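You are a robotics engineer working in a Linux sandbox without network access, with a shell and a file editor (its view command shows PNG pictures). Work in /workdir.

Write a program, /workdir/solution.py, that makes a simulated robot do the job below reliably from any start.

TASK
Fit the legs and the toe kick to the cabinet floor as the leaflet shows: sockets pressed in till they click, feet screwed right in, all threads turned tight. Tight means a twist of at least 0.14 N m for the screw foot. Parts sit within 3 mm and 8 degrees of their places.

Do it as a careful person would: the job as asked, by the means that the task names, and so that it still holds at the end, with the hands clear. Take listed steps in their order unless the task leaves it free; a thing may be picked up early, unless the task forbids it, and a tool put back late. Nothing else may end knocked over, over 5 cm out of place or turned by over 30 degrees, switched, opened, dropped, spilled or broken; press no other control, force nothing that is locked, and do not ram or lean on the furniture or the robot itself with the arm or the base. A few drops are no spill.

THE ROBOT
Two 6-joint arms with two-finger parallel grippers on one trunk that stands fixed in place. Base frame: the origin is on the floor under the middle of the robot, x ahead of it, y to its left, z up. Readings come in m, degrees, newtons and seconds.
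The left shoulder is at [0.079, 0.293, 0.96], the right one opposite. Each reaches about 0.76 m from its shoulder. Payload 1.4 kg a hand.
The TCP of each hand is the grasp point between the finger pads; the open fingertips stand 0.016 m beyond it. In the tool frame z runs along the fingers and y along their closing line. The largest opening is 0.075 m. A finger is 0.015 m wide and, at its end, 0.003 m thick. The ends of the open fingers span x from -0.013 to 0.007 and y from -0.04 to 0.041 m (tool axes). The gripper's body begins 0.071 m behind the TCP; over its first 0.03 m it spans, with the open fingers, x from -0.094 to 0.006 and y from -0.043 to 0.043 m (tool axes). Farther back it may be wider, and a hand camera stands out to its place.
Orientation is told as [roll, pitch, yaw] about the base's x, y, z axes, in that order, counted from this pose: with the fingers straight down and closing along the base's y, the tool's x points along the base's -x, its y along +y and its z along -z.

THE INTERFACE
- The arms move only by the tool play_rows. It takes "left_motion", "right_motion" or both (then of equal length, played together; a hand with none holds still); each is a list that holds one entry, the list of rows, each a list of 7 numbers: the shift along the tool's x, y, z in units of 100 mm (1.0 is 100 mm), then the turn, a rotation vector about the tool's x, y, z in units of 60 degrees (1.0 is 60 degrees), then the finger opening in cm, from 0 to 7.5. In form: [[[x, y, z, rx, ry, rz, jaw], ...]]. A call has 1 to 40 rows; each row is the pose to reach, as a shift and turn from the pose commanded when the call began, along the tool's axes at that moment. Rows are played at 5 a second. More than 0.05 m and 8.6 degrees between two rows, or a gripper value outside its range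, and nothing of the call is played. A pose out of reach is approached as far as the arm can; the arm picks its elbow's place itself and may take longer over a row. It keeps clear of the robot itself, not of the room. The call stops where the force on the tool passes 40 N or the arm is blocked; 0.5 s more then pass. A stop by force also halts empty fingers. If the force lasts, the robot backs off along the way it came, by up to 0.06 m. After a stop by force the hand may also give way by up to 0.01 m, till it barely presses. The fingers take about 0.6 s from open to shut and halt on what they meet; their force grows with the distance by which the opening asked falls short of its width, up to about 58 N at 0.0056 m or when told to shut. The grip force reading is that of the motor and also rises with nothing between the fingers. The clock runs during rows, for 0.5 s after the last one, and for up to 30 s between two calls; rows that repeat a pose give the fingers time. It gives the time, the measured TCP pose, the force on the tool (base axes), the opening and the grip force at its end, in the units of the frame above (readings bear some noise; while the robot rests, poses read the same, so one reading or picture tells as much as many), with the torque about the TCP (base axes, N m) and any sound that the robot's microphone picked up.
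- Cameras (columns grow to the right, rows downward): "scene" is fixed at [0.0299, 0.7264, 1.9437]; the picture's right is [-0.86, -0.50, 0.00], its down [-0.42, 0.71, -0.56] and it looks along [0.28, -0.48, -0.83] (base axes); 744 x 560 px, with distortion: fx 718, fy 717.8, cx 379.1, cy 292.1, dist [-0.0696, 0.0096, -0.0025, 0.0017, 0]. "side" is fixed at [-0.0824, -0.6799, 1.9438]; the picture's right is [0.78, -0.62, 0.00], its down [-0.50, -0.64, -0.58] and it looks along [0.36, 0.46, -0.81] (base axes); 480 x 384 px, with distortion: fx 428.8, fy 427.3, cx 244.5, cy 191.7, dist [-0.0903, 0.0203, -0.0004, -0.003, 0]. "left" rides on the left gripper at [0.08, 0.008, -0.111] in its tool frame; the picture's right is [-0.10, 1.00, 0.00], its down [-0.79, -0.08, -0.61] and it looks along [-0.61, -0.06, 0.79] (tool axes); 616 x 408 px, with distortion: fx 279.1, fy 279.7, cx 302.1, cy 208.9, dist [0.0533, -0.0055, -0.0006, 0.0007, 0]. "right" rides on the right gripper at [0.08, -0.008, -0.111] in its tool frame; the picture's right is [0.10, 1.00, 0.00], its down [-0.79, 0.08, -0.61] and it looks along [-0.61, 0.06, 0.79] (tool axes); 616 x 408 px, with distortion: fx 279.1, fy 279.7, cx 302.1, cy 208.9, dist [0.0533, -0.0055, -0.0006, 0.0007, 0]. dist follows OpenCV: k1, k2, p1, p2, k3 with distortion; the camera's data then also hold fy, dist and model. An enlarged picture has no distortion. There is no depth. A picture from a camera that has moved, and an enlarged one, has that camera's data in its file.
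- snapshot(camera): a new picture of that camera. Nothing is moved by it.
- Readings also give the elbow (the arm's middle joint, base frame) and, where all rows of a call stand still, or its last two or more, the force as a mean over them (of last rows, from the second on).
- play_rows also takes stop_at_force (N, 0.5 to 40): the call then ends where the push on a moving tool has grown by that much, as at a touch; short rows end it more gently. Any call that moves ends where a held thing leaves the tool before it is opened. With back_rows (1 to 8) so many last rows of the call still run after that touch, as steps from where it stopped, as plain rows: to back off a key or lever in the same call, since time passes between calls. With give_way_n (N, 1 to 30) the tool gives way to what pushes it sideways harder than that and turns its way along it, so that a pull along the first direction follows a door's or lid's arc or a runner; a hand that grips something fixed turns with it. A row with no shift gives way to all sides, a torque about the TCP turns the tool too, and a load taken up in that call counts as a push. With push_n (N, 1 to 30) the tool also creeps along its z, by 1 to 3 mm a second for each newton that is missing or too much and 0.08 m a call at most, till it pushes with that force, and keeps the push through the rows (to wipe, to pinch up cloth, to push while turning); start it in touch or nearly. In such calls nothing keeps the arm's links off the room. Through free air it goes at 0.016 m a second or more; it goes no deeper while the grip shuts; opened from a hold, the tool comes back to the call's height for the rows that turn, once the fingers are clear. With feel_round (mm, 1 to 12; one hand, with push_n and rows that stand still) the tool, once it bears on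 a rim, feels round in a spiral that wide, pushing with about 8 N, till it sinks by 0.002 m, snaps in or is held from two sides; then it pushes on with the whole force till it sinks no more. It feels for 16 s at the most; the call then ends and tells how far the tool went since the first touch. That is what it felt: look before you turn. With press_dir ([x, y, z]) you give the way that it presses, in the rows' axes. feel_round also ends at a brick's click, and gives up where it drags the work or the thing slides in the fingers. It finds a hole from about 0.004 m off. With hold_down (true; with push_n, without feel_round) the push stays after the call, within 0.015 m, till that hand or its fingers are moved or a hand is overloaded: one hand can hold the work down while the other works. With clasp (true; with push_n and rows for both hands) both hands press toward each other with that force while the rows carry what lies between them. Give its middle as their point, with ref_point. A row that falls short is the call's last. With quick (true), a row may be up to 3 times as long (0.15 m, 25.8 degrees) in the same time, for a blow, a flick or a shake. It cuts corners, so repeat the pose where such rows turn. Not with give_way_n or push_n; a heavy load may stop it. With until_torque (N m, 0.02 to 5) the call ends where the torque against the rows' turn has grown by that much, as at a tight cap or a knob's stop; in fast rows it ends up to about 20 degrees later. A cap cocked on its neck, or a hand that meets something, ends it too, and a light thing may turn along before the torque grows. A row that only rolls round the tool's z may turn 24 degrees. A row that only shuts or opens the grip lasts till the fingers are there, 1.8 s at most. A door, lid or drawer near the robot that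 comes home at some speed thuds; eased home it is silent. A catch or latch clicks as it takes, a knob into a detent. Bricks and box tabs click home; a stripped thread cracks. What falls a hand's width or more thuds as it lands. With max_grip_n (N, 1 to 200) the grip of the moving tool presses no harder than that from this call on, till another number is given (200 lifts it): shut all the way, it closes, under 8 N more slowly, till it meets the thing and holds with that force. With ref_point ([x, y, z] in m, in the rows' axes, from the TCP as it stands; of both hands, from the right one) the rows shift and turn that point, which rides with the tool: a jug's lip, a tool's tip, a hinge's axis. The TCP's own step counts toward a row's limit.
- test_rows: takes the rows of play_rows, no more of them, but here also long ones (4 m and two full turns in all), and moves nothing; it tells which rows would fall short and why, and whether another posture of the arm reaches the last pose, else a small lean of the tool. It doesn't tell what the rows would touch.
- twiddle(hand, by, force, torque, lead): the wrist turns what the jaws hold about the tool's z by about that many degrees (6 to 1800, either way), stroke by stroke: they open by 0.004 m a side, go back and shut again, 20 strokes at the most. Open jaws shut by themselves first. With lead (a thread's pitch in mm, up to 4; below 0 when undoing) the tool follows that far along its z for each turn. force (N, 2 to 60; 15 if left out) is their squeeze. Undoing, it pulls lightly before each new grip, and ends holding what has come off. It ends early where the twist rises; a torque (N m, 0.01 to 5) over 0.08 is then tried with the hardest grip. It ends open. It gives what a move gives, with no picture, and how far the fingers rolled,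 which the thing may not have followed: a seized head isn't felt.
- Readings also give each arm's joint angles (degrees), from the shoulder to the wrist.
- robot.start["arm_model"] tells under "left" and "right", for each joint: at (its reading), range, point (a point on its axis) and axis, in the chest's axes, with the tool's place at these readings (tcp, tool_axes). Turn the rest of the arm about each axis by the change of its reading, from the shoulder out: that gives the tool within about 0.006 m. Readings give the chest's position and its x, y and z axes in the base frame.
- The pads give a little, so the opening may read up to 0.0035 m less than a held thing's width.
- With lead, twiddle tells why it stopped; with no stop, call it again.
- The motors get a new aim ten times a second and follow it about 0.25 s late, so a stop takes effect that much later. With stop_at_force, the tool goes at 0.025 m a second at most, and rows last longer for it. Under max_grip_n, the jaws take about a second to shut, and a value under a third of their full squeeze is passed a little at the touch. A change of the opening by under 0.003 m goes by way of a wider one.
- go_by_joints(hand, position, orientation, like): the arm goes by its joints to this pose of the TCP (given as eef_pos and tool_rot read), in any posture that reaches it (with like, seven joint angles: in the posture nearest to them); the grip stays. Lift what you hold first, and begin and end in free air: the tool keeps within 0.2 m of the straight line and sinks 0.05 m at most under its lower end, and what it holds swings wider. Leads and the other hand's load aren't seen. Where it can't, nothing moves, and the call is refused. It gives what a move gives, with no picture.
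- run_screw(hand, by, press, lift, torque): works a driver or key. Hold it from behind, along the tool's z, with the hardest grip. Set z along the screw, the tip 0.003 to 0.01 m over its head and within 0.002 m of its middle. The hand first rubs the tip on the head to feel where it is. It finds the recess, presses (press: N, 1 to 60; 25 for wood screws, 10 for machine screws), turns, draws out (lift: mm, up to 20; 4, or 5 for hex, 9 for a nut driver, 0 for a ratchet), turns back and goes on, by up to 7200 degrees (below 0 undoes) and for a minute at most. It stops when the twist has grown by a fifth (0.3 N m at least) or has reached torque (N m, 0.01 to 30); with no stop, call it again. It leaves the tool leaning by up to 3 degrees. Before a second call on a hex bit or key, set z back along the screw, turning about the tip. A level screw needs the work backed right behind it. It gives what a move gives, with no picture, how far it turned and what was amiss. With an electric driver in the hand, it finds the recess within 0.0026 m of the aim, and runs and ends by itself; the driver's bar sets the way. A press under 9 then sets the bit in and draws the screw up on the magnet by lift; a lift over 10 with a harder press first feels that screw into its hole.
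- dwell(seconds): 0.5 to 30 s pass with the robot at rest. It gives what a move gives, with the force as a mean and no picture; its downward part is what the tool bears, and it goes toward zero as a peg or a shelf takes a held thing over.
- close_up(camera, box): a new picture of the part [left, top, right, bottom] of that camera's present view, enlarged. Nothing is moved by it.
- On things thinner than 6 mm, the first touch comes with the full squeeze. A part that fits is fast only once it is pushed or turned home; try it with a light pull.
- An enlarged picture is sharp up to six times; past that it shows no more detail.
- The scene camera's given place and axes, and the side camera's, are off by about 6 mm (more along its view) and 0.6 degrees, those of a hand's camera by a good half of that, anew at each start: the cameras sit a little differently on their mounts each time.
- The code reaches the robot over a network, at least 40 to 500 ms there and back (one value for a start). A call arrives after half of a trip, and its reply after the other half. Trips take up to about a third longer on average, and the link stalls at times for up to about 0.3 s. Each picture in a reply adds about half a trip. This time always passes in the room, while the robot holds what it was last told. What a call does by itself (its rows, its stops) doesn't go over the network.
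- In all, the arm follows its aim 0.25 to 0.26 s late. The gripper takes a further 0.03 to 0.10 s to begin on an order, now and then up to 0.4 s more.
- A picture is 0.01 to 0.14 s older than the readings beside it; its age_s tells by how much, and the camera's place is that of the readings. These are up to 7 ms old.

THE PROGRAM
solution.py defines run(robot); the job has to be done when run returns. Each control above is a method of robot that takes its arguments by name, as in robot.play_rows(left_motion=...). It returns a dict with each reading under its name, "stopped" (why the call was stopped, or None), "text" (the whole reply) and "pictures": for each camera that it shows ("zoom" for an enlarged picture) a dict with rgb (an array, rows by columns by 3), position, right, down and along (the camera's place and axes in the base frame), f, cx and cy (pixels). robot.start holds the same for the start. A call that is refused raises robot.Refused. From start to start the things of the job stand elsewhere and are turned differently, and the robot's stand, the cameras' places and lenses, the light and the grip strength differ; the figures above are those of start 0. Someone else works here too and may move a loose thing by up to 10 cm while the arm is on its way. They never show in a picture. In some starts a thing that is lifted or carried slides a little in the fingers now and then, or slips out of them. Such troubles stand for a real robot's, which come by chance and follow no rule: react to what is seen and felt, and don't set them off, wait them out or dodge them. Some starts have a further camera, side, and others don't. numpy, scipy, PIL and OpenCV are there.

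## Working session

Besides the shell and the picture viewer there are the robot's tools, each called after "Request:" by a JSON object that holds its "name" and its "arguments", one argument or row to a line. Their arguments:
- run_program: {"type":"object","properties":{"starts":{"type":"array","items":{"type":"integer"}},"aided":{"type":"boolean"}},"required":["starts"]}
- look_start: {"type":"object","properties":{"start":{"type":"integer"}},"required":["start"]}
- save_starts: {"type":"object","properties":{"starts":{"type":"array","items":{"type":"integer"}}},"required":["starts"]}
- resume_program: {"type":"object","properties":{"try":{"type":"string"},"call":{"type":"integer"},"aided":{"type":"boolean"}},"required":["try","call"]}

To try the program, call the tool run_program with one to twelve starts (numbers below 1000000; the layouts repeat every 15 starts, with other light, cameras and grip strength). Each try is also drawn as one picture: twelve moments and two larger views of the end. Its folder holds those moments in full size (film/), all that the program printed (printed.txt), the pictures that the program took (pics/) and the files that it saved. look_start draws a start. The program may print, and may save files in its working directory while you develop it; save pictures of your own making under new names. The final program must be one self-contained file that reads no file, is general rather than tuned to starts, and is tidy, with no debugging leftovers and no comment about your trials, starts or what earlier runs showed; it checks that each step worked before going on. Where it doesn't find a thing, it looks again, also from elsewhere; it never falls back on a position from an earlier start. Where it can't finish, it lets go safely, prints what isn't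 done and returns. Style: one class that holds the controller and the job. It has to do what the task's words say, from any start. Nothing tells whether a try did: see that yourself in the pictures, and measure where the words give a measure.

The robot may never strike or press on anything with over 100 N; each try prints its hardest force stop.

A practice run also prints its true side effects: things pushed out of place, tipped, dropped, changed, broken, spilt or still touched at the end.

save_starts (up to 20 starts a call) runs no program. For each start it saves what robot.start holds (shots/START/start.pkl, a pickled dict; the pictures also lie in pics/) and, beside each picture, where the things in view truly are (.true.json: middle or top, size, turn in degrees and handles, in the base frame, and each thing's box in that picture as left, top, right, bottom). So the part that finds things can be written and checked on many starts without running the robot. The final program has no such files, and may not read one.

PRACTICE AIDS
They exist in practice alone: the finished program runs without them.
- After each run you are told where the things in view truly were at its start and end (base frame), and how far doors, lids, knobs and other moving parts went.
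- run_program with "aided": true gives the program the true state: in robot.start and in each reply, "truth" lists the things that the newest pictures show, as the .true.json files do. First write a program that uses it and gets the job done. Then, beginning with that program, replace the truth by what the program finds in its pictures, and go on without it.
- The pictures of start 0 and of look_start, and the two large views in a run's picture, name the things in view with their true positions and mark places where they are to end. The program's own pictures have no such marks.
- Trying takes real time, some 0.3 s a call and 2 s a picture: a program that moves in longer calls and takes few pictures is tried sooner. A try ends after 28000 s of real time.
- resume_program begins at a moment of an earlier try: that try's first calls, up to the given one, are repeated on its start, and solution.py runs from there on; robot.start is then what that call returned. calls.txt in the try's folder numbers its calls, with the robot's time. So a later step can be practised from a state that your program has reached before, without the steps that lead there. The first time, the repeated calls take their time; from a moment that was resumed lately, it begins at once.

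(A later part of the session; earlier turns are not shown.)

```bash
cd /workdir && cat src/f_plan.py
```

```text
# -------------------------------------------------------------------------------------------------- planning
# The hand and the arm are balls (x, y, z, radius) that must keep clear of the things and of the robot itself.

def lattice(x, y, z, step):
    sides = (np.linspace(low, high, 1 + int(np.ceil((high - low) / step))) for low, high in (x, y, z))
    return np.array([(*point, 0.0) for point in itertools.product(*sides)]) * MM


FINGER_BALLS = np.vstack([lattice((near, far), (0, thick), (z, z), 30) for z, near, far, thick in (
    (16, -10, 4, 3), (5, -13, 5, 5.5), (-5, -16, 6, 8), (-20, -25, 7, 14), (-35, -35, 7, 20), (-56, -100, 8, 29))])
BODY_BALLS = np.vstack([lattice((-94, 6), (-43, 43), (-101, -62), 40), lattice((-30, 6), (-12, 12), (-62, -62), 18),
                        np.array([(-44, 0, -125, 30), (-44, 0, -166, 40), *((x, 0, -124, 8) for x in (20, 45, 70))]) * MM])
CAMERA_BALLS = lattice((-13, 13), (-13, 13), (-26, 0), 26)
SLAB = np.array([(-0.16, -0.435, 0.79), (0.16, 0.435, 0.86)])

# A grasp is a yaw and a pitch in the thing's own axes, with the TCP a short or a longer way back from the thing's axis.
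YAWS = np.arange(24) * 15 * DEG
PITCHES = np.r_[-180:-30:10, -30:80:5, 80:180:10] * DEG
BACKS = np.array([5 * MM, 11.5 * MM])
SPARE = 18 * MM  # how much wider than a thing the fingers open
RISE = 45 * MM  # how far over a place the hand arrives and leaves
HOVER = 25 * MM  # how far over its leg a part is aimed
STAGING = 14.0  # the cost of setting a thing down and taking it anew
MOST_SETBACKS, MOST_STEPS = 30, 90
# Looks at the floor's holes: the hand's turn and pitch (degrees), and how far back from the middle and how high it is.
CALIBRATION = ((0, 0, 0.06, 0.20), (-65, 0, 0.05, 0.17), (-30, 22, 0.13, 0.19), (0, 38, 0.16, 0.17), (30, 22, 0.13, 0.19),
               (65, 0, 0.05, 0.17), (10, 8, 0.03, 0.15), (-15, 15, 0.1, 0.22), (20, 30, 0.18, 0.22), (-40, 8, 0.08, 0.2),
               (45, 10, 0.08, 0.2), (0, 25, 0.12, 0.15))


def hand_balls(arm, gap):
    finger = FINGER_BALLS + (0, gap / 2, 0, 0)
    return np.vstack([finger, finger * (1, -1, 1, 1), BODY_BALLS, np.c_[carry(arm.mount, CAMERA_BALLS[:, :3]), np.zeros(8)]])


def load_balls(load):
    points = load.kind.shape.edges[:, :3]
    points = carry(load.grip, points[np.linspace(0, len(points) - 1, 150).astype(int)])
    return np.c_[points, np.zeros(len(points))]


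def from_rod(points, start, end):
    start, way = start[..., None, :], (end - start)[..., None, :]
    share = np.clip(((points - start) * way).sum(-1) / (way * way).sum(-1), 0, 1)
    return np.linalg.norm(points - start - share[..., None] * way, axis=-1)


def own_clearance(arm, joints, balls):
    """How near the balls come to the robot's slab, and to the arm's own foot and upper part."""
    links, poses = arm.links, forward(arm.links, joints)
    clear = np.full(len(joints), 30 * MM)
    near = poses[:, 0, 3] < SLAB[1, 0] + np.abs(balls[:, :3]).max() + 30 * MM
    points, elbow = carry(poses[near], balls[:, :3]), arm_points(links, joints[near])[0]
    slab = np.linalg.norm(np.maximum(np.maximum(SLAB[0] - points, points - SLAB[1]), 0), axis=-1)
    foot = from_rod(points, links.base - 0.1 * UP, links.base) - 46 * MM
    upper = from_rod(points, links.base + links.shoulder * unit((elbow - links.base) * (1, 1, 0)), elbow) - 43 * MM
    clear[near] = (np.min([slab, foot, upper], 0) - balls[:, 3]).min(1, initial=30 * MM)
    return clear


def clearance(arm, joints, balls, bodies):
    """How near the balls, the wrist and the forearm come to some bodies."""
    elbow, pitch, wrist = (carry(true_stand(arm, arm.errors), point) for point in arm_points(arm.links, joints))
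    motor = wrist + 70 * MM * unit(np.cross(wrist - pitch, np.cross(UP, pitch - elbow)))
    links = np.stack([motor, *(pitch + (elbow - pitch) * share for share in (0, 0.2, 0.4, 0.6))], 1)
    points = np.concatenate([carry(true_pose(arm, joints), balls[:, :3]), links], 1)
    radii = np.r_[balls[:, 3], [40 * MM] * 5]
    thin = radii < 10 * MM
    return np.minimum((distances(points[:, thin], bodies, 38 * MM) - radii[thin]).min(1),
                      (distances(points[:, ~thin], bodies, 70 * MM) - radii[~thin]).min(1))


def pose_costs(arm, poses, gap, bodies, rise=RISE, askew=8 * DEG, margin=(1 * MM, 0.0)):
    """How awkward it is for a hand to come down onto each pose; infinite where it can't, or closes too far askew."""
    costs = np.full(len(poses), np.inf)
    fits = np.nonzero((poses[:, 2, 2] < -0.2) & (np.abs(poses[:, 2, 1]) < np.sin(askew)))[0]
    (joints, room), (raised, more_room) = (joints_for(arm, shift(z=z) @ poses[fits]) for z in (0, rise))
    room = np.minimum(room, more_room)
    fits, joints, raised, room = (column[room > margin[1]] for column in (fits, joints, raised, room))
    if len(fits):
        balls = hand_balls(arm, gap)
        own = np.minimum(own_clearance(arm, joints, balls), own_clearance(arm, raised, balls))
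        clear = np.minimum(clearance(arm, joints, balls, bodies), own - 4 * MM)
        cost = (np.maximum(10 * MM - clear, 0) / (2.5 * MM)) ** 2 + (np.maximum(8 * DEG - room, 0) / (4 * DEG)) ** 2
        cost += 0.5 * joints[:, 5] ** 2 + 2 * joints[:, 4] ** 2 + 2 * np.arccos(-poses[fits, 2, 2]) ** 2
        costs[fits] = np.where(clear > margin[0], cost + 10 * (len(arm.sightings) < 5), np.inf)
    return costs


def grasp_poses(place, yaw, pitch, back):
    return tool_pose(place, yaw, pitch) @ rigid(place=-np.multiply.outer(back, UP))


def closes_freely(kind, poses, width):
    """Whether the hand, at these poses in a thing's axes, can close on it without meeting it anywhere else."""
    balls = np.vstack([(FINGER_BALLS + (0, (width + spare) / 2, 0, 0)) * (1, side, 1, 1)
                       for spare in (9 * MM, SPARE) for side in (1, -1)] + [BODY_BALLS])
    clear = distances(carry(poses, balls[:, :3]), [(kind.shape, np.eye(4))]) - balls[:, 3] * (balls[:, 3] < 10 * MM)
    return clear.min(-1, initial=1) > 3 * MM


@lru_cache(None)
def grasps(name):
    """The grasps of a kind of thing by yaw, pitch and depth, and what speaks against each."""
    kind = KINDS[name]
    yaw, pitch, back = np.meshgrid(YAWS, PITCHES, BACKS, indexing="ij")
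    poses = grasp_poses(kind.grip * UP, yaw, pitch, back)
    square_on = np.abs(wrap(yaw, np.pi / 2)) < DEG if name == "socket" else True
    liking = {"tube": 28 * DEG, "clip": 10 * DEG}.get(name, 0.0)
    costs = 3 * (back > BACKS[0]) + 1.5 * (pitch - liking) ** 2 + 6 * (name == "tube") * (np.abs(pitch) < 17 * DEG)
    return poses, np.where(closes_freely(kind, poses, kind.width) & square_on, costs, np.inf)


def grasp_table(arms, kind, pose, bodies, rise=RISE):
    """The costs of all grasps of a thing at a pose, by arm, yaw, pitch and depth."""
    poses, costs = grasps(kind.name)
    usable = np.isfinite(costs)
    table = np.full((len(arms), *costs.shape), np.inf, np.float32)
    for number, arm in enumerate(arms):
        table[number][usable] = pose_costs(arm, pose @ poses[usable], kind.width + SPARE, bodies, rise) + costs[usable] / 2
    return table


def stretched_grasp(arms, thing, bodies, random):
    """The best of many grasps by the very fingertips, or by a clip's tab, which reach farther than the others but
    only serve to bring a thing nearer."""
    kind, choices = thing.kind, []
    holds = [(kind.grip * UP, kind.width, np.pi)] + [((-35.7 * MM, 0, 11 * MM), 21.4 * MM, 12 * DEG)] * (kind.name == "clip")
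    for (place, width, swing), arm in itertools.product(holds, arms):
        yaw, pitch, back, up = random.uniform((-swing, -np.pi, 5 * MM, -3 * MM), (swing, np.pi, 23 * MM, 2 * MM), (20000, 4)).T
        yaw = yaw - 0.8 * wrap(yaw, np.pi / 2) * (kind.name == "socket")
        poses = grasp_poses(place + up[:, None] * UP, yaw, pitch, back)
        fits = np.nonzero((joints_for(arm, thing.pose @ poses)[1] > 0) & (np.abs((thing.pose @ poses)[:, 2, 1]) < 0.14))[0][:900]
        fits = fits[closes_freely(kind, poses[fits], width)]
        costs = pose_costs(arm, thing.pose @ poses[fits], width + SPARE, bodies) + (back[fits] / (7 * MM)) ** 2 + 3 * STAGING
        choices += [SimpleNamespace(cost=cost, arm=arm, pose=pose, width=width, firm=False) for cost, pose in zip(costs, poses[fits])]
    return min(choices, key=lambda choice: choice.cost, default=SimpleNamespace(cost=np.inf))


def like_turns(kind):
    """Turns about its own axis that leave a thing as it is."""
    return spin(2, YAWS[::len(YAWS) // (kind.turns or len(YAWS))])


def folded(kind, table):
    """A table for a thing that may take any of its like turns; it is shorter by the yaws that are then the same."""
    return table.reshape(len(table), len(like_turns(kind)), -1, *table.shape[2:]).min(1)


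def staging_costs(direct, tables, risks):
    """Given the cost of going straight to a goal from each grasp, and the tables of some resting poses, the least cost
    onward from each grasp, and from each of the resting poses."""
    held, resting_costs = direct, np.zeros(len(tables))
    for _ in range(3):
        resting_costs = (tables + held).min((1, 2, 3, 4)) + STAGING + risks
        held = np.minimum(direct, (tables + resting_costs[:, None, None, None, None]).min(0))
    return held, resting_costs


def lifted(links, joints, height):
    """Joint angles with the hand higher and at an easy reach."""
    pose, offset = forward(links, joints), arm_points(links, joints)[1] - links.base
    out, up = np.hypot(*offset[:2]), offset[2] + height
    wanted = np.clip(out, min(out + height, 0.28), np.sqrt(max((links.upper + links.fore - 15 * MM) ** 2 - up ** 2, 0.08)) + links.shoulder)
    raised = backward(links, rigid(place=(wanted / out - 1) * offset * (1, 1, 0) + height * UP) @ pose)[0]
    return np.clip(raised, links.limits[:, 0] + DEG, links.limits[:, 1] - DEG) if height else joints


def through(corners, step=2 * DEG):
    """Joint angles along straight lines through the corners."""
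    return np.vstack([corners[0], *(np.linspace(a, b, 2 + int(np.abs(b - a).max() / step))[1:] for a, b in zip(corners, corners[1:]))])


def find_route(arm, start, end, balls, bodies):
    """Corners of a way in joint space that keeps well clear of everything, or as clear as may be; else None."""
    heights = (0, 0.03, 0.06, 0.1, 0.15, 0.2)
    routes = [(a + b + 0.3 * abs(a - b), [start, lifted(arm.links, start, a), lifted(arm.links, end, b), end])
              for a in heights for b in heights]
    for share in (0.5, 0.0, 1.0):
        hub = np.r_[start[0] + (end[0] - start[0]) * share, np.array([5, 90, 70]) * DEG, 0, start[5] + (end[5] - start[5]) * share]
        routes.append((1.0, [start, lifted(arm.links, start, 0.1), hub, lifted(arm.links, end, 0.1), end]))
    best, least = None, 14 * MM
    for _, corners in sorted(routes, key=lambda route: route[0]):
        path = through(corners)
        clear = np.minimum(clearance(arm, path, balls, bodies), own_clearance(arm, path, balls) + 12 * MM)
        poses = forward(arm.links, path)
        wanted = np.minimum(np.minimum(*(clear[n] - 2 * MM + 0.25 * apart(poses, poses[n]) for n in (0, -1))), 26 * MM)
        lack = (wanted - clear).max()
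        if lack < least and clear.min() > min(clear[0], clear[-1], 12 * MM) - 2 * MM:
            best, least = corners[1:], lack - 1 * MM
            if lack <= 0:
                break
    return best


def staging_spots(bodies, grounds, reserved, count=16):
    """Free, even places on the bench, the holders and the floor, well apart, none near the reserved ones."""
    places = np.mgrid[-0.15:0.26:0.015, -0.465:0.47:0.015, 0:1].reshape(3, -1).T
    places[:, 2] = ground_height(places, grounds)
    ring = np.c_[disc(72, 12) * MM, np.zeros(12)]
    even = (ground_height((places[:, None] + ring).reshape(-1, 3), grounds).reshape(-1, 12) == places[:, 2:]).all(1)
    free = np.where(even, distances(places + 12 * MM * UP, bodies, 0.09), 0)
    pockets = [(pocket, 45 * MM) for shape, pose in grounds if shape is HOLDER for pocket in carry(pose, POCKETS)]
    for place, reach in (*reserved, *pockets):
        free[np.linalg.norm(places[:, :2] - place[:2], axis=1) < reach] = 0
    spots = []
    while len(spots) < count and free.max() > 42 * MM:
        spots.append(places[(free - 0.02 * np.linalg.norm(places, axis=1) * (free > 0)).argmax()])
        free[np.linalg.norm(places - spots[-1], axis=1) < 75 * MM] = 0
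    return spots
```

```bash
cd /workdir && cat src/j_control.py src/k_survey.py
```

```text
class CabinetFitter:
    """The controller of both arms, and the job. A step that goes wrong raises RuntimeError."""

    def __init__(self, robot):
        self.robot = robot
        self.reading = robot.start
        self.clicked = False
        self.lenses = {name: make_view(picture) for name, picture in robot.start["pictures"].items()}
        self.stands = {name: lens.pose for name, lens in self.lenses.items() if name not in HANDS}
        self.arms = [self.make_arm(hand) for hand in HANDS]
        self.fixtures = {"bench": (BENCH, np.eye(4))}
        self.loose = []
        self.fitted = {}  # by the kind's name and the leg
        self.tight = set()
        self.kick_hung = False
        self.doubts = []  # places where a close look didn't find what a survey had
        self.floor_seen = None
        self.surveyed = False
        self.setbacks = 0
        self.random = np.random.default_rng(0)

    # ------------------------------------------------------------------------------------------ controller

    def make_arm(self, hand):
        """aim is where the joints should be, trail how far they stay behind an order, sent the last order."""
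        links = arm_links(self.reading["arm_model"][hand], np.array(self.reading["chest position"]))
        read = self.read_pose(hand)
        joints = backward(links, read)[0]
        return SimpleNamespace(
            name=hand, links=links, stand=shift(z=-BENCH_HEIGHT), errors=np.zeros(30), sightings=[],
            mount=inverse(read) @ self.lenses[hand].pose, joints=joints, aim=joints, sent=joints, trail=np.zeros(6),
            play=np.zeros(6), gap=OPEN, load=None)

    def read_pose(self, hand):
        axes = Rotation.from_euler("xyz", self.reading[f"{hand}_tool_rot"], degrees=True).as_matrix()
        return rigid(axes @ FINGERS_DOWN, self.reading[f"{hand}_eef_pos"])

    def note_joints(self, arm, joints):
        arm.play = np.clip(arm.play + (joints - arm.joints) / (0.15 * DEG), -1, 1)
        arm.joints = joints

    def call(self, control, **arguments):
        """Calls a control that moves; tells why it stopped or fell short, or None."""
        self.reading = getattr(self.robot, control)(**arguments)
        self.clicked |= "snap" in str(self.reading.get("heard"))
        for arm in self.arms:
            self.note_joints(arm, backward(arm.links, self.read_pose(arm.name))[0])
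        return self.reading["stopped"] or next((key for key in self.reading if "out of reach" in key), None)

    def pose(self, arm):
        return true_pose(arm, arm.joints, arm.play)

    def load_pose(self, arm):
        return self.pose(arm) @ arm.load.grip

    def width(self, arm):
        return self.reading[f"{arm.name}_finger_gap"]

    def row_lengths(self, arm, path):
        """The steps of a path of joint angles as shares of what one row may take."""
        poses = forward(arm.links, path)
        steps = to_twist(inverse(poses[:-1]) @ poses[1:])
        return np.max([np.linalg.norm(steps[:, :3], axis=1) / (45 * MM), np.linalg.norm(steps[:, 3:], axis=1) / (7.8 * DEG),
                       np.abs(np.diff(path, axis=0)).max(1) / (12 * DEG)], 0)

    def play(self, arm, path, **options):
        """Plays a path of joint angles, one row each, in as few calls as may be. Tells why it stopped, or None."""
        corners = np.vstack([arm.sent, path + arm.trail])
        parts = np.ceil(self.row_lengths(arm, corners) / (2.9 if options.get("quick") else 1.04) + 1e-6).astype(int)
        orders = np.vstack([np.linspace(a, b, count + 1)[1:] for a, b, count in zip(corners, corners[1:], parts)])
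        for part in np.split(orders, range(40, len(orders), 40)):
            twists = to_twist(inverse(forward(arm.links, arm.sent)) @ forward(arm.links, part))
            rows = np.c_[twists[:, :3] * 10, twists[:, 3:] / (60 * DEG), np.full(len(part), arm.gap * 100)]
            start = arm.sent
            for joints in part:
                moved = np.abs(joints - start) > 1.5 * DEG
                arm.play, start = np.where(moved, np.sign(joints - start), arm.play), np.where(moved, joints, start)
            arm.joints = np.where(start == arm.sent, arm.joints, start - arm.play * DEG)
            stopped = self.call("play_rows", **{f"{arm.name}_motion": [rows.round(6).tolist()]}, **options)
            arm.aim, arm.sent = part[-1] - arm.trail, part[-1]
            if stopped:
                arm.aim, arm.sent, arm.trail = arm.joints, arm.joints, np.zeros(6)
                return stopped
        return None

    def follow(self, arm, path, **options):
        """Plays a path that nothing should stop, and comes to rest."""
        stopped = self.play(arm, np.vstack([path, path[-1]]), **options)
        if stopped:
            raise RuntimeError(f"the {arm.name} arm was stopped: {stopped}")

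    def rows_along(self, arm, corners, speed=1.0):
        """Joint angles, a row apart, along straight lines in joint space through the corners."""
        fine = through(corners, DEG)
        cost = np.r_[0, np.cumsum(self.row_lengths(arm, fine) / speed + 1e-9)]
        pace = np.ones(int(np.ceil(cost[-1])) + (cost[-1] > 1))
        pace[[0, -1]] = 0.5
        marks = np.cumsum(pace) / pace.sum() * cost[-1]
        return np.stack([np.interp(marks, cost, column) for column in fine.T], 1)

    def move(self, arm, pose, speed=0.6):
        """Takes the TCP along a straight line to a pose."""
        start = true_pose(arm, arm.aim)
        line = joints_for(arm, blend(start, pose, np.linspace(0, 1, 2 + int(apart(start, pose) / (10 * MM)))[1:]))[0]
        limits = arm.links.limits
        self.follow(arm, self.rows_along(arm, [arm.aim, *np.clip(line, limits[:, 0], limits[:, 1])], speed))

    def travel(self, arm, joints, blind=False):
        """Takes an arm round everything to some joint angles; blind, also round things that aren't known yet."""
        for other in self.arms:
            if other is not arm and not np.array_equal(joints, self.park_joints(arm)):
                self.park(other, blind)
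        balls = hand_balls(arm, self.width(arm) if arm.load else max(self.width(arm), arm.gap))
        balls = np.vstack([balls, load_balls(arm.load)]) if arm.load else balls
        route = find_route(arm, arm.aim, joints, balls, self.bodies() + [(BENCH, shift(z=0.1))] * blind)
        if route is None:
            raise RuntimeError(f"there is no clear way for the {arm.name} arm")
        corners = [arm.aim, *route]
        arm.trail = self.leaning(arm, UP * (KICK_WEIGHT if arm.load and arm.load.kind.large else 0), self.pose(arm)[:3, 3])
        self.follow(arm, np.vstack([self.rows_along(arm, pair, 0.8 if arm.load else 1.0) for pair in zip(corners, corners[1:])]))

    def park_joints(self, arm):
        return np.array([np.sign(arm.links.base[1]) * 62, -12, 112, 70, 0, 0]) * DEG

    def park(self, arm, blind=False):
        if np.abs(arm.aim - self.park_joints(arm)).max() > 3 * DEG:
            self.travel(arm, self.park_joints(arm), blind)

    def renew_order(self, arm):
        """Orders the present aim outright: rows count from the last order, which a stop leaves uncertain."""
        pose = forward(arm.links, arm.aim)
        angles = Rotation.from_matrix(pose[:3, :3] @ FINGERS_DOWN).as_euler("xyz", degrees=True)
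        self.call("go_by_joints", hand=arm.name, position=pose[:3, 3].tolist(), orientation=angles.tolist(),
                  like=list(self.reading[f"{arm.name}_joint angles"]))
        arm.sent, arm.trail = arm.aim, np.zeros(6)

    def trim(self, arm, share=1.0):
        """Takes up how far the joints stand from their aim in free air, for the next orders."""
        arm.trail = arm.trail + share * (arm.aim - arm.joints)

    def settle(self, arm, within, tries=2):
        """Works off the joints' friction until the TCP stands where it is aimed. Tells how far off it stays."""
        for _ in range(tries):
            if apart(self.pose(arm), true_pose(arm, arm.aim)) > within:
                self.trim(arm, 0.8)
                self.play(arm, arm.aim[None])
        return apart(self.pose(arm), true_pose(arm, arm.aim))

    def leaning(self, arm, force, point, torque=(0.0, 0.0, 0.0)):
        """How far the joints' aim has to lie ahead of them so that the hand bears on a point with this force."""
        lever = point - self.pose(arm)[:3, 3]
        load = np.r_[force @ arm.stand[:3, :3], (torque + np.cross(lever, force)) @ arm.stand[:3, :3]]
        return load @ jacobian(arm.links, arm.joints) / STIFFNESS

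    def set_gap(self, arm, gap, **options):
        arm.gap = min(gap, OPEN)
        self.play(arm, (arm.sent - arm.trail)[None], **options)

    # --------------------------------------------------------------------------------------------- cameras

    def camera_pose(self, name):
        if name in self.stands:
            return self.stands[name]
        arm = self.arms[HANDS.index(name)]
        return self.pose(arm) @ arm.mount @ from_twist(arm.errors[MOUNT])

    def photo(self, name, points=None, margin=0.15):
        """A picture with the best known pose of its camera; enlarged about the points where some are given."""
        lens = self.lenses[name]
        if points is None:
            picture = self.robot.snapshot(camera=name)["pictures"][name]
        else:
            pixels = np.clip(project(lens, points, self.camera_pose(name)), 0, lens.size - 1)
            share = np.clip(((pixels.max(0) - pixels.min(0)) / lens.size).max() * (1 + 2 * margin), 1 / 6, 1)
            half = lens.size * share / 2
            middle = np.clip((pixels.max(0) + pixels.min(0)) / 2, half, lens.size - half)
            window = [int(round(value)) for value in (*(middle - half), *(middle + half))]
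            picture = self.robot.close_up(camera=name, box=window)["pictures"]["zoom"]
        view = make_view(picture)
        view.name = name
        if name in HANDS:
            arm = self.arms[HANDS.index(name)]
            self.note_joints(arm, backward(arm.links, view.pose @ inverse(arm.mount))[0])
            view.screens = finger_screens(self.pose(arm), self.width(arm))
        view.pose = self.camera_pose(name)
        return view

    def find_floor(self):
        """Finds the cabinet floor by its holes in the fixed cameras, and refers all cameras and arms to it."""
        found = {}
        for name in self.stands:
            for tiles in ([None], [carry(shift(0.25, y, BENCH_HEIGHT), TILE) for y in (-0.3, 0.0, 0.3)]):
                views = [self.photo(name, tile, 0) for tile in tiles]
                spots = np.vstack([on_plane(view.pose, rays(view, dark_spots(view, view.focal[0] * 9 * MM)),
                                            BENCH_HEIGHT + FLOOR_TOP) for view in views])
                floor = match_pattern(spots[np.hypot(spots[:, 0], spots[:, 1]) < 0.9])
                if floor is not None:
                    found[name] = floor @ shift(z=BENCH_HEIGHT)
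                    break
        stands, floors = {}, list(found.values())
        for name in list(self.stands) if found else ():
            given = self.stands[name]
            self.stands[name] = inverse(found.get(name, floors[0])) @ given
            view = self.photo(name, HOLES, 0.3)
            width = view.focal[0] * 8 * MM / np.linalg.norm(view.pose[:3, 3])
            fit = pose_from_holes(view, dark_spots(view, width), view.pose, np.r_[[12 * MM] * 3, [1 * DEG] * 3], 2 * width)
            self.stands[name] = given
            if fit and fit.count >= 6:
                stands[name] = fit.pose
        if not stands:
            raise RuntimeError("the cabinet floor wasn't found")
        self.stands = stands
        for arm in self.arms:
            arm.stand = inverse(blend(floors[0], floors[-1], 0.5))

    def learn(self, arm, fit):
        """Adds a measured pose of the hand's camera to what is known of the arm's errors."""
        slack = np.diag(np.r_[[0.35 * MM] * 3, [0.07 * DEG] * 3] ** 2)
        weight = np.linalg.cholesky(np.linalg.inv(fit.covariance + slack)).T
        arm.sightings.append((arm.joints, arm.play, inverse(fit.pose), weight))
        joints, play, seen, weights = (np.array(column) for column in zip(*arm.sightings))

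        def misses(scaled):
            errors = scaled * ERROR_SPREAD
            cameras = true_pose(arm, joints, play, errors) @ arm.mount @ from_twist(errors[MOUNT])
            return np.r_[(weights @ to_twist(seen @ cameras)[..., None]).ravel(), scaled]

        arm.errors = least_squares(misses, arm.errors / ERROR_SPREAD, loss="soft_l1", f_scale=2.0, max_nfev=12).x * ERROR_SPREAD

    def sight_holes(self, arm):
        """Measures the pose of a hand's camera by the floor's holes, if it sees enough of them."""
        view = self.photo(arm.name)
        spots = dark_spots(view, view.focal[0] * 8 * MM / max(view.pose[2, 3] - FLOOR_TOP, 0.1))
        fit = None
        if len(arm.sightings) > 2:
            fit = pose_from_holes(view, spots, view.pose, np.r_[[5 * MM] * 3, [1 * DEG] * 3], view.focal[0] * 1.5 * DEG)
        if (fit is None or fit.count < 8) and len(spots) >= 8:
            fit = search_holes(view, spots, self.pose(arm))
        if fit and fit.count >= 6:
            self.learn(arm, fit)

    def calibrate(self, arm):
        """Learns an arm's errors from looks at the floor in different postures; more of them where some fail."""
        base = carry(arm.stand, [arm.links.base])[0]
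        for number, (turn, pitch, back, height) in enumerate(CALIBRATION):
            if number >= 7 and len(arm.sightings) >= 6:
                break
            yaw = np.arctan2(-base[1], -base[0]) + turn * DEG
            place = np.array([-back * np.cos(yaw), -back * np.sin(yaw), height])
            steps = np.arange(-0.15, 0.25, 0.01)
            poses = tool_pose(place + np.outer(steps, np.r_[unit(base[:2] - place[:2]), 0]), yaw, pitch * DEG)
            costs = pose_costs(arm, poses, OPEN, [(LEAFLET_ROOM, shift(x=-20 * MM) @ self.fixtures["leaflet"][1])], 0)
            if np.isfinite(costs).any():
                self.travel(arm, joints_for(arm, poses[(costs + 25 * np.abs(steps)).argmin()])[0], blind=True)
                self.sight_holes(arm)

    # ---------------------------------------------------------------------------------- what is on the bench

    def things(self, name):
        return [thing for thing in self.loose if thing.kind.name == name]

    def known(self):
        return [*self.loose, *self.fitted.values()]

    def missing(self, name):
        return KINDS[name].count - sum(thing.kind.name == name for thing in self.known())

    def open_legs(self, name):
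        return [leg for leg in (FRONT_LEGS if name == "clip" else range(len(LEGS))) if (name, leg) not in self.fitted]

    def screens(self, *without):
        return [(thing.kind.shape, thing.pose) for thing in self.known() if all(thing is not other for other in without)]

    def bodies(self, *without):
        return [*self.fixtures.values(), (FLOOR, np.eye(4)), *self.screens(*without)]

    def grounds(self):
        return [(FLOOR, np.eye(4)), *((HOLDER, holder.pose) for holder in self.things("holder"))]

    def forget(self, thing):
        self.loose = [other for other in self.loose if other is not thing]

    def find_leaflet(self):
        views = [self.photo(name, carry(shift(0.3), TILE), 0) for name in self.stands]
        spread = np.r_[np.array([8, 15, 1]) * MM, np.array([0.1, 0.5, 0.4]) * DEG]
        fits = [fit_shape(views, LEAFLET, shift(x, y), spread, starts=2)
                for x in np.arange(0.27, 0.35, 0.025) for y in np.arange(-0.12, 0.13, 0.04)]
        best = max(filter(None, fits), key=lambda fit: fit.score, default=None)
        sure = best and best.score > 0.55
        self.fixtures["leaflet"] = (LEAFLET_ROOM, best.pose if sure else shift(0.28))

    def follow_floor(self):
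        """Measures where the floor lies now, and refers everything to that."""
        views = [self.photo(name, FLOOR.corners, 0.25) for name in self.stands]
        fit = fit_shape(views, FLOOR, np.eye(4), resting_spread(np.eye(4), 4 * MM, 0.1 * MM, 1 * DEG, 0, 0.02 * DEG), self.screens())
        if not fit or fit.score < SURE:
            fits = [one for view in views for one in search_view(view, KINDS["floor"], (0,), (-0.15, 0.15, -0.15, 0.15), [], [], 4)]
            fits = [fit_shape(views, FLOOR, level(*one.pose[:2, 3], 0, heading(one.pose)),
                              resting_spread(np.eye(4), 2 * MM, 0.1 * MM, 0.5 * DEG, 0, 0.02 * DEG)) for one in fits]
            fit = max(filter(None, [fit, *fits]), key=lambda one: one.score, default=None)
        if not fit or fit.score < LIKELY:
            return
        floor = level(*fit.pose[:2, 3], 0, heading(fit.pose))
        self.floor_seen = floor if self.floor_seen is None else self.floor_seen
        back = self.floor_seen @ inverse(floor)
        if np.abs(carry(back, HOLES) - HOLES).max() > 1 * MM:
            self.stands = {name: back @ pose for name, pose in self.stands.items()}
            self.fixtures = {name: (shape, back @ pose) for name, (shape, pose) in self.fixtures.items()}
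            for arm in self.arms:
                arm.stand = back @ arm.stand
            for thing in self.loose:
                thing.pose = thing.pose if ground_height(thing.pose[None, :3, 3], self.grounds()[:1])[0] else back @ thing.pose

    def refit(self, views, thing, sideways):
        """The fit of a resting thing near where it is thought to be, or None if the views don't show it there."""
        spread = resting_spread(thing.pose, sideways, 2 * MM, (1.5 if thing.kind.large else 5) * DEG,
                                20 * DEG * (thing.kind.name == "tube"))
        fit = fit_shape(views, thing.kind.shape, thing.pose, spread, [*self.grounds()[:1], *self.screens(thing)])
        return fit if fit and fit.score > FOUND and shows_enough(fit, thing.kind, 0.5) else None

    def accept(self, fits, score):
        for fit in sorted(fits, key=lambda one: -one.merit):
            middle = middle_of(fit)
            doubted = sum(np.linalg.norm(middle - place) < 15 * MM for place in self.doubts) > 1
            if (fit.score > score and self.missing(fit.kind.name) > 0 and not doubted
                    and not overlaps(fit.kind, middle[None], self.known())[0]):
                self.loose.append(SimpleNamespace(kind=fit.kind, pose=fit.pose))

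    def spot_things(self, views):
        """Looks in the views for what is missing: the large things first, then upright parts, then fallen ones."""
        fits = []
        for names, tilts, score in ((("holder", "toe kick"), slice(1), FOUND), (LEG_PARTS, slice(1), SURE),
                                    (LEG_PARTS, slice(1, None), LIKELY)):
            for view, name in itertools.product(views, names):
                if self.missing(name) and KINDS[name].tilts[tilts]:
                    fits += search_view(view, KINDS[name], KINDS[name].tilts[tilts], BENCH_AREA, self.grounds(),
                                        self.known(), 3 + 2 * self.missing(name))
                    self.accept(fits, CERTAIN)
            self.accept(fits, score)

    def look_over(self, place):
        """A picture of a place on the bench from above, by the hand that gets there best; None if neither does."""
        choices = []
        for arm in self.arms:
            base = carry(arm.stand, [arm.links.base])[0]
            turn, pitch, height = np.array(list(itertools.product((0, -25, 25), range(-10, 46, 5), (0.19, 0.22, 0.25)))).T
            poses = tool_pose(height[:, None] * UP, np.arctan2(*(place - base[:2])[::-1]) + turn * DEG, pitch * DEG)
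            cameras = poses @ arm.mount
            sights = cameras[:, :3, :3] @ (0, -0.3, 1)
            poses[:, :2, 3] += place - (cameras[:, :3, 3] - sights * cameras[:, 2:3, 3] / sights[:, 2:])[:, :2]
            costs = pose_costs(arm, poses, OPEN, self.bodies() + [(BENCH, shift(z=0.1))], 0) + np.abs(pitch) / 10 - height * 15
            choices.append((costs.min(), arm, poses[costs.argmin()]))
        cost, arm, pose = min(choices, key=lambda choice: choice[0])
        if np.isinf(cost):
            return None
        self.travel(arm, joints_for(arm, pose)[0], blind=True)
        return self.photo(arm.name)

    def survey(self):
        """Finds every loose thing anew: in the fixed cameras, then with the hands' cameras what those don't show."""
        for arm in self.arms:
            self.park(arm, blind=True)
            self.renew_order(arm)
        self.follow_floor()
        views = [self.photo(name, carry(shift(y=y), TILE), 0) for y in (0.0, 0.34, -0.34) for name in self.stands]
        for thing in list(self.loose):
            fits = [fit for fit in (self.refit([view], thing, 3 * MM) for view in views) if fit and fit.score > LIKELY]
            if not fits:
                self.forget(thing)
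        self.check_open_legs(views)
        self.spot_things(views)
        for place in LOOKOUTS:
            if any(self.missing(name) for name in KINDS if name != "floor"):
                view = self.look_over(np.array(place))
                self.spot_things([view] if view else [])
        for kick in self.things("toe kick") if "stand" not in self.fixtures else ():
            self.fixtures["stand"] = (STAND_SHAPE, level(*kick.pose[:2, 3], 6 * MM, heading(kick.pose)))

    def check_open_legs(self, views):
        """Finds a part that has come to rest on its leg although it wasn't seen home."""
        for name in [name for name in LEG_PARTS if self.open_legs(name)][:1]:
            kind = KINDS[name]
            for leg in self.open_legs(name):
                yaws = YAWS if name == "clip" else YAWS[:1]
                spread = np.r_[np.array([1.5, 1.5, 3]) * MM, np.array([1, 1, 4]) * DEG]
                fits = [fit_shape(views, kind.shape, level(*LEGS[leg], kind.seat, yaw), spread, self.screens(), 1) for yaw in yaws]
                fit = max(filter(None, fits), key=lambda one: one.score, default=None)
                if fit and fit.score > LIKELY and self.missing(name):
                    self.note_on_leg(SimpleNamespace(kind=kind, pose=fit.pose), leg, 1.5 * MM)

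    def note_on_leg(self, part, leg, slack):
        """Counts a part that was seen on its leg as fitted if it is low enough and turned right, else as loose."""
        kind = part.kind
        turned = kind.name == "clip" and abs(heading(part.pose)) > CLIP_SLACK
        if turned or (part.pose[2, 3] > kind.seat + slack and kind.name != "foot"):
            self.loose.append(part)
        else:
            self.fitted[kind.name, leg] = part
            part.pose = level(*(part.pose[:2, 3] if kind.name != "socket" else LEGS[leg]), kind.seat, heading(part.pose))
```

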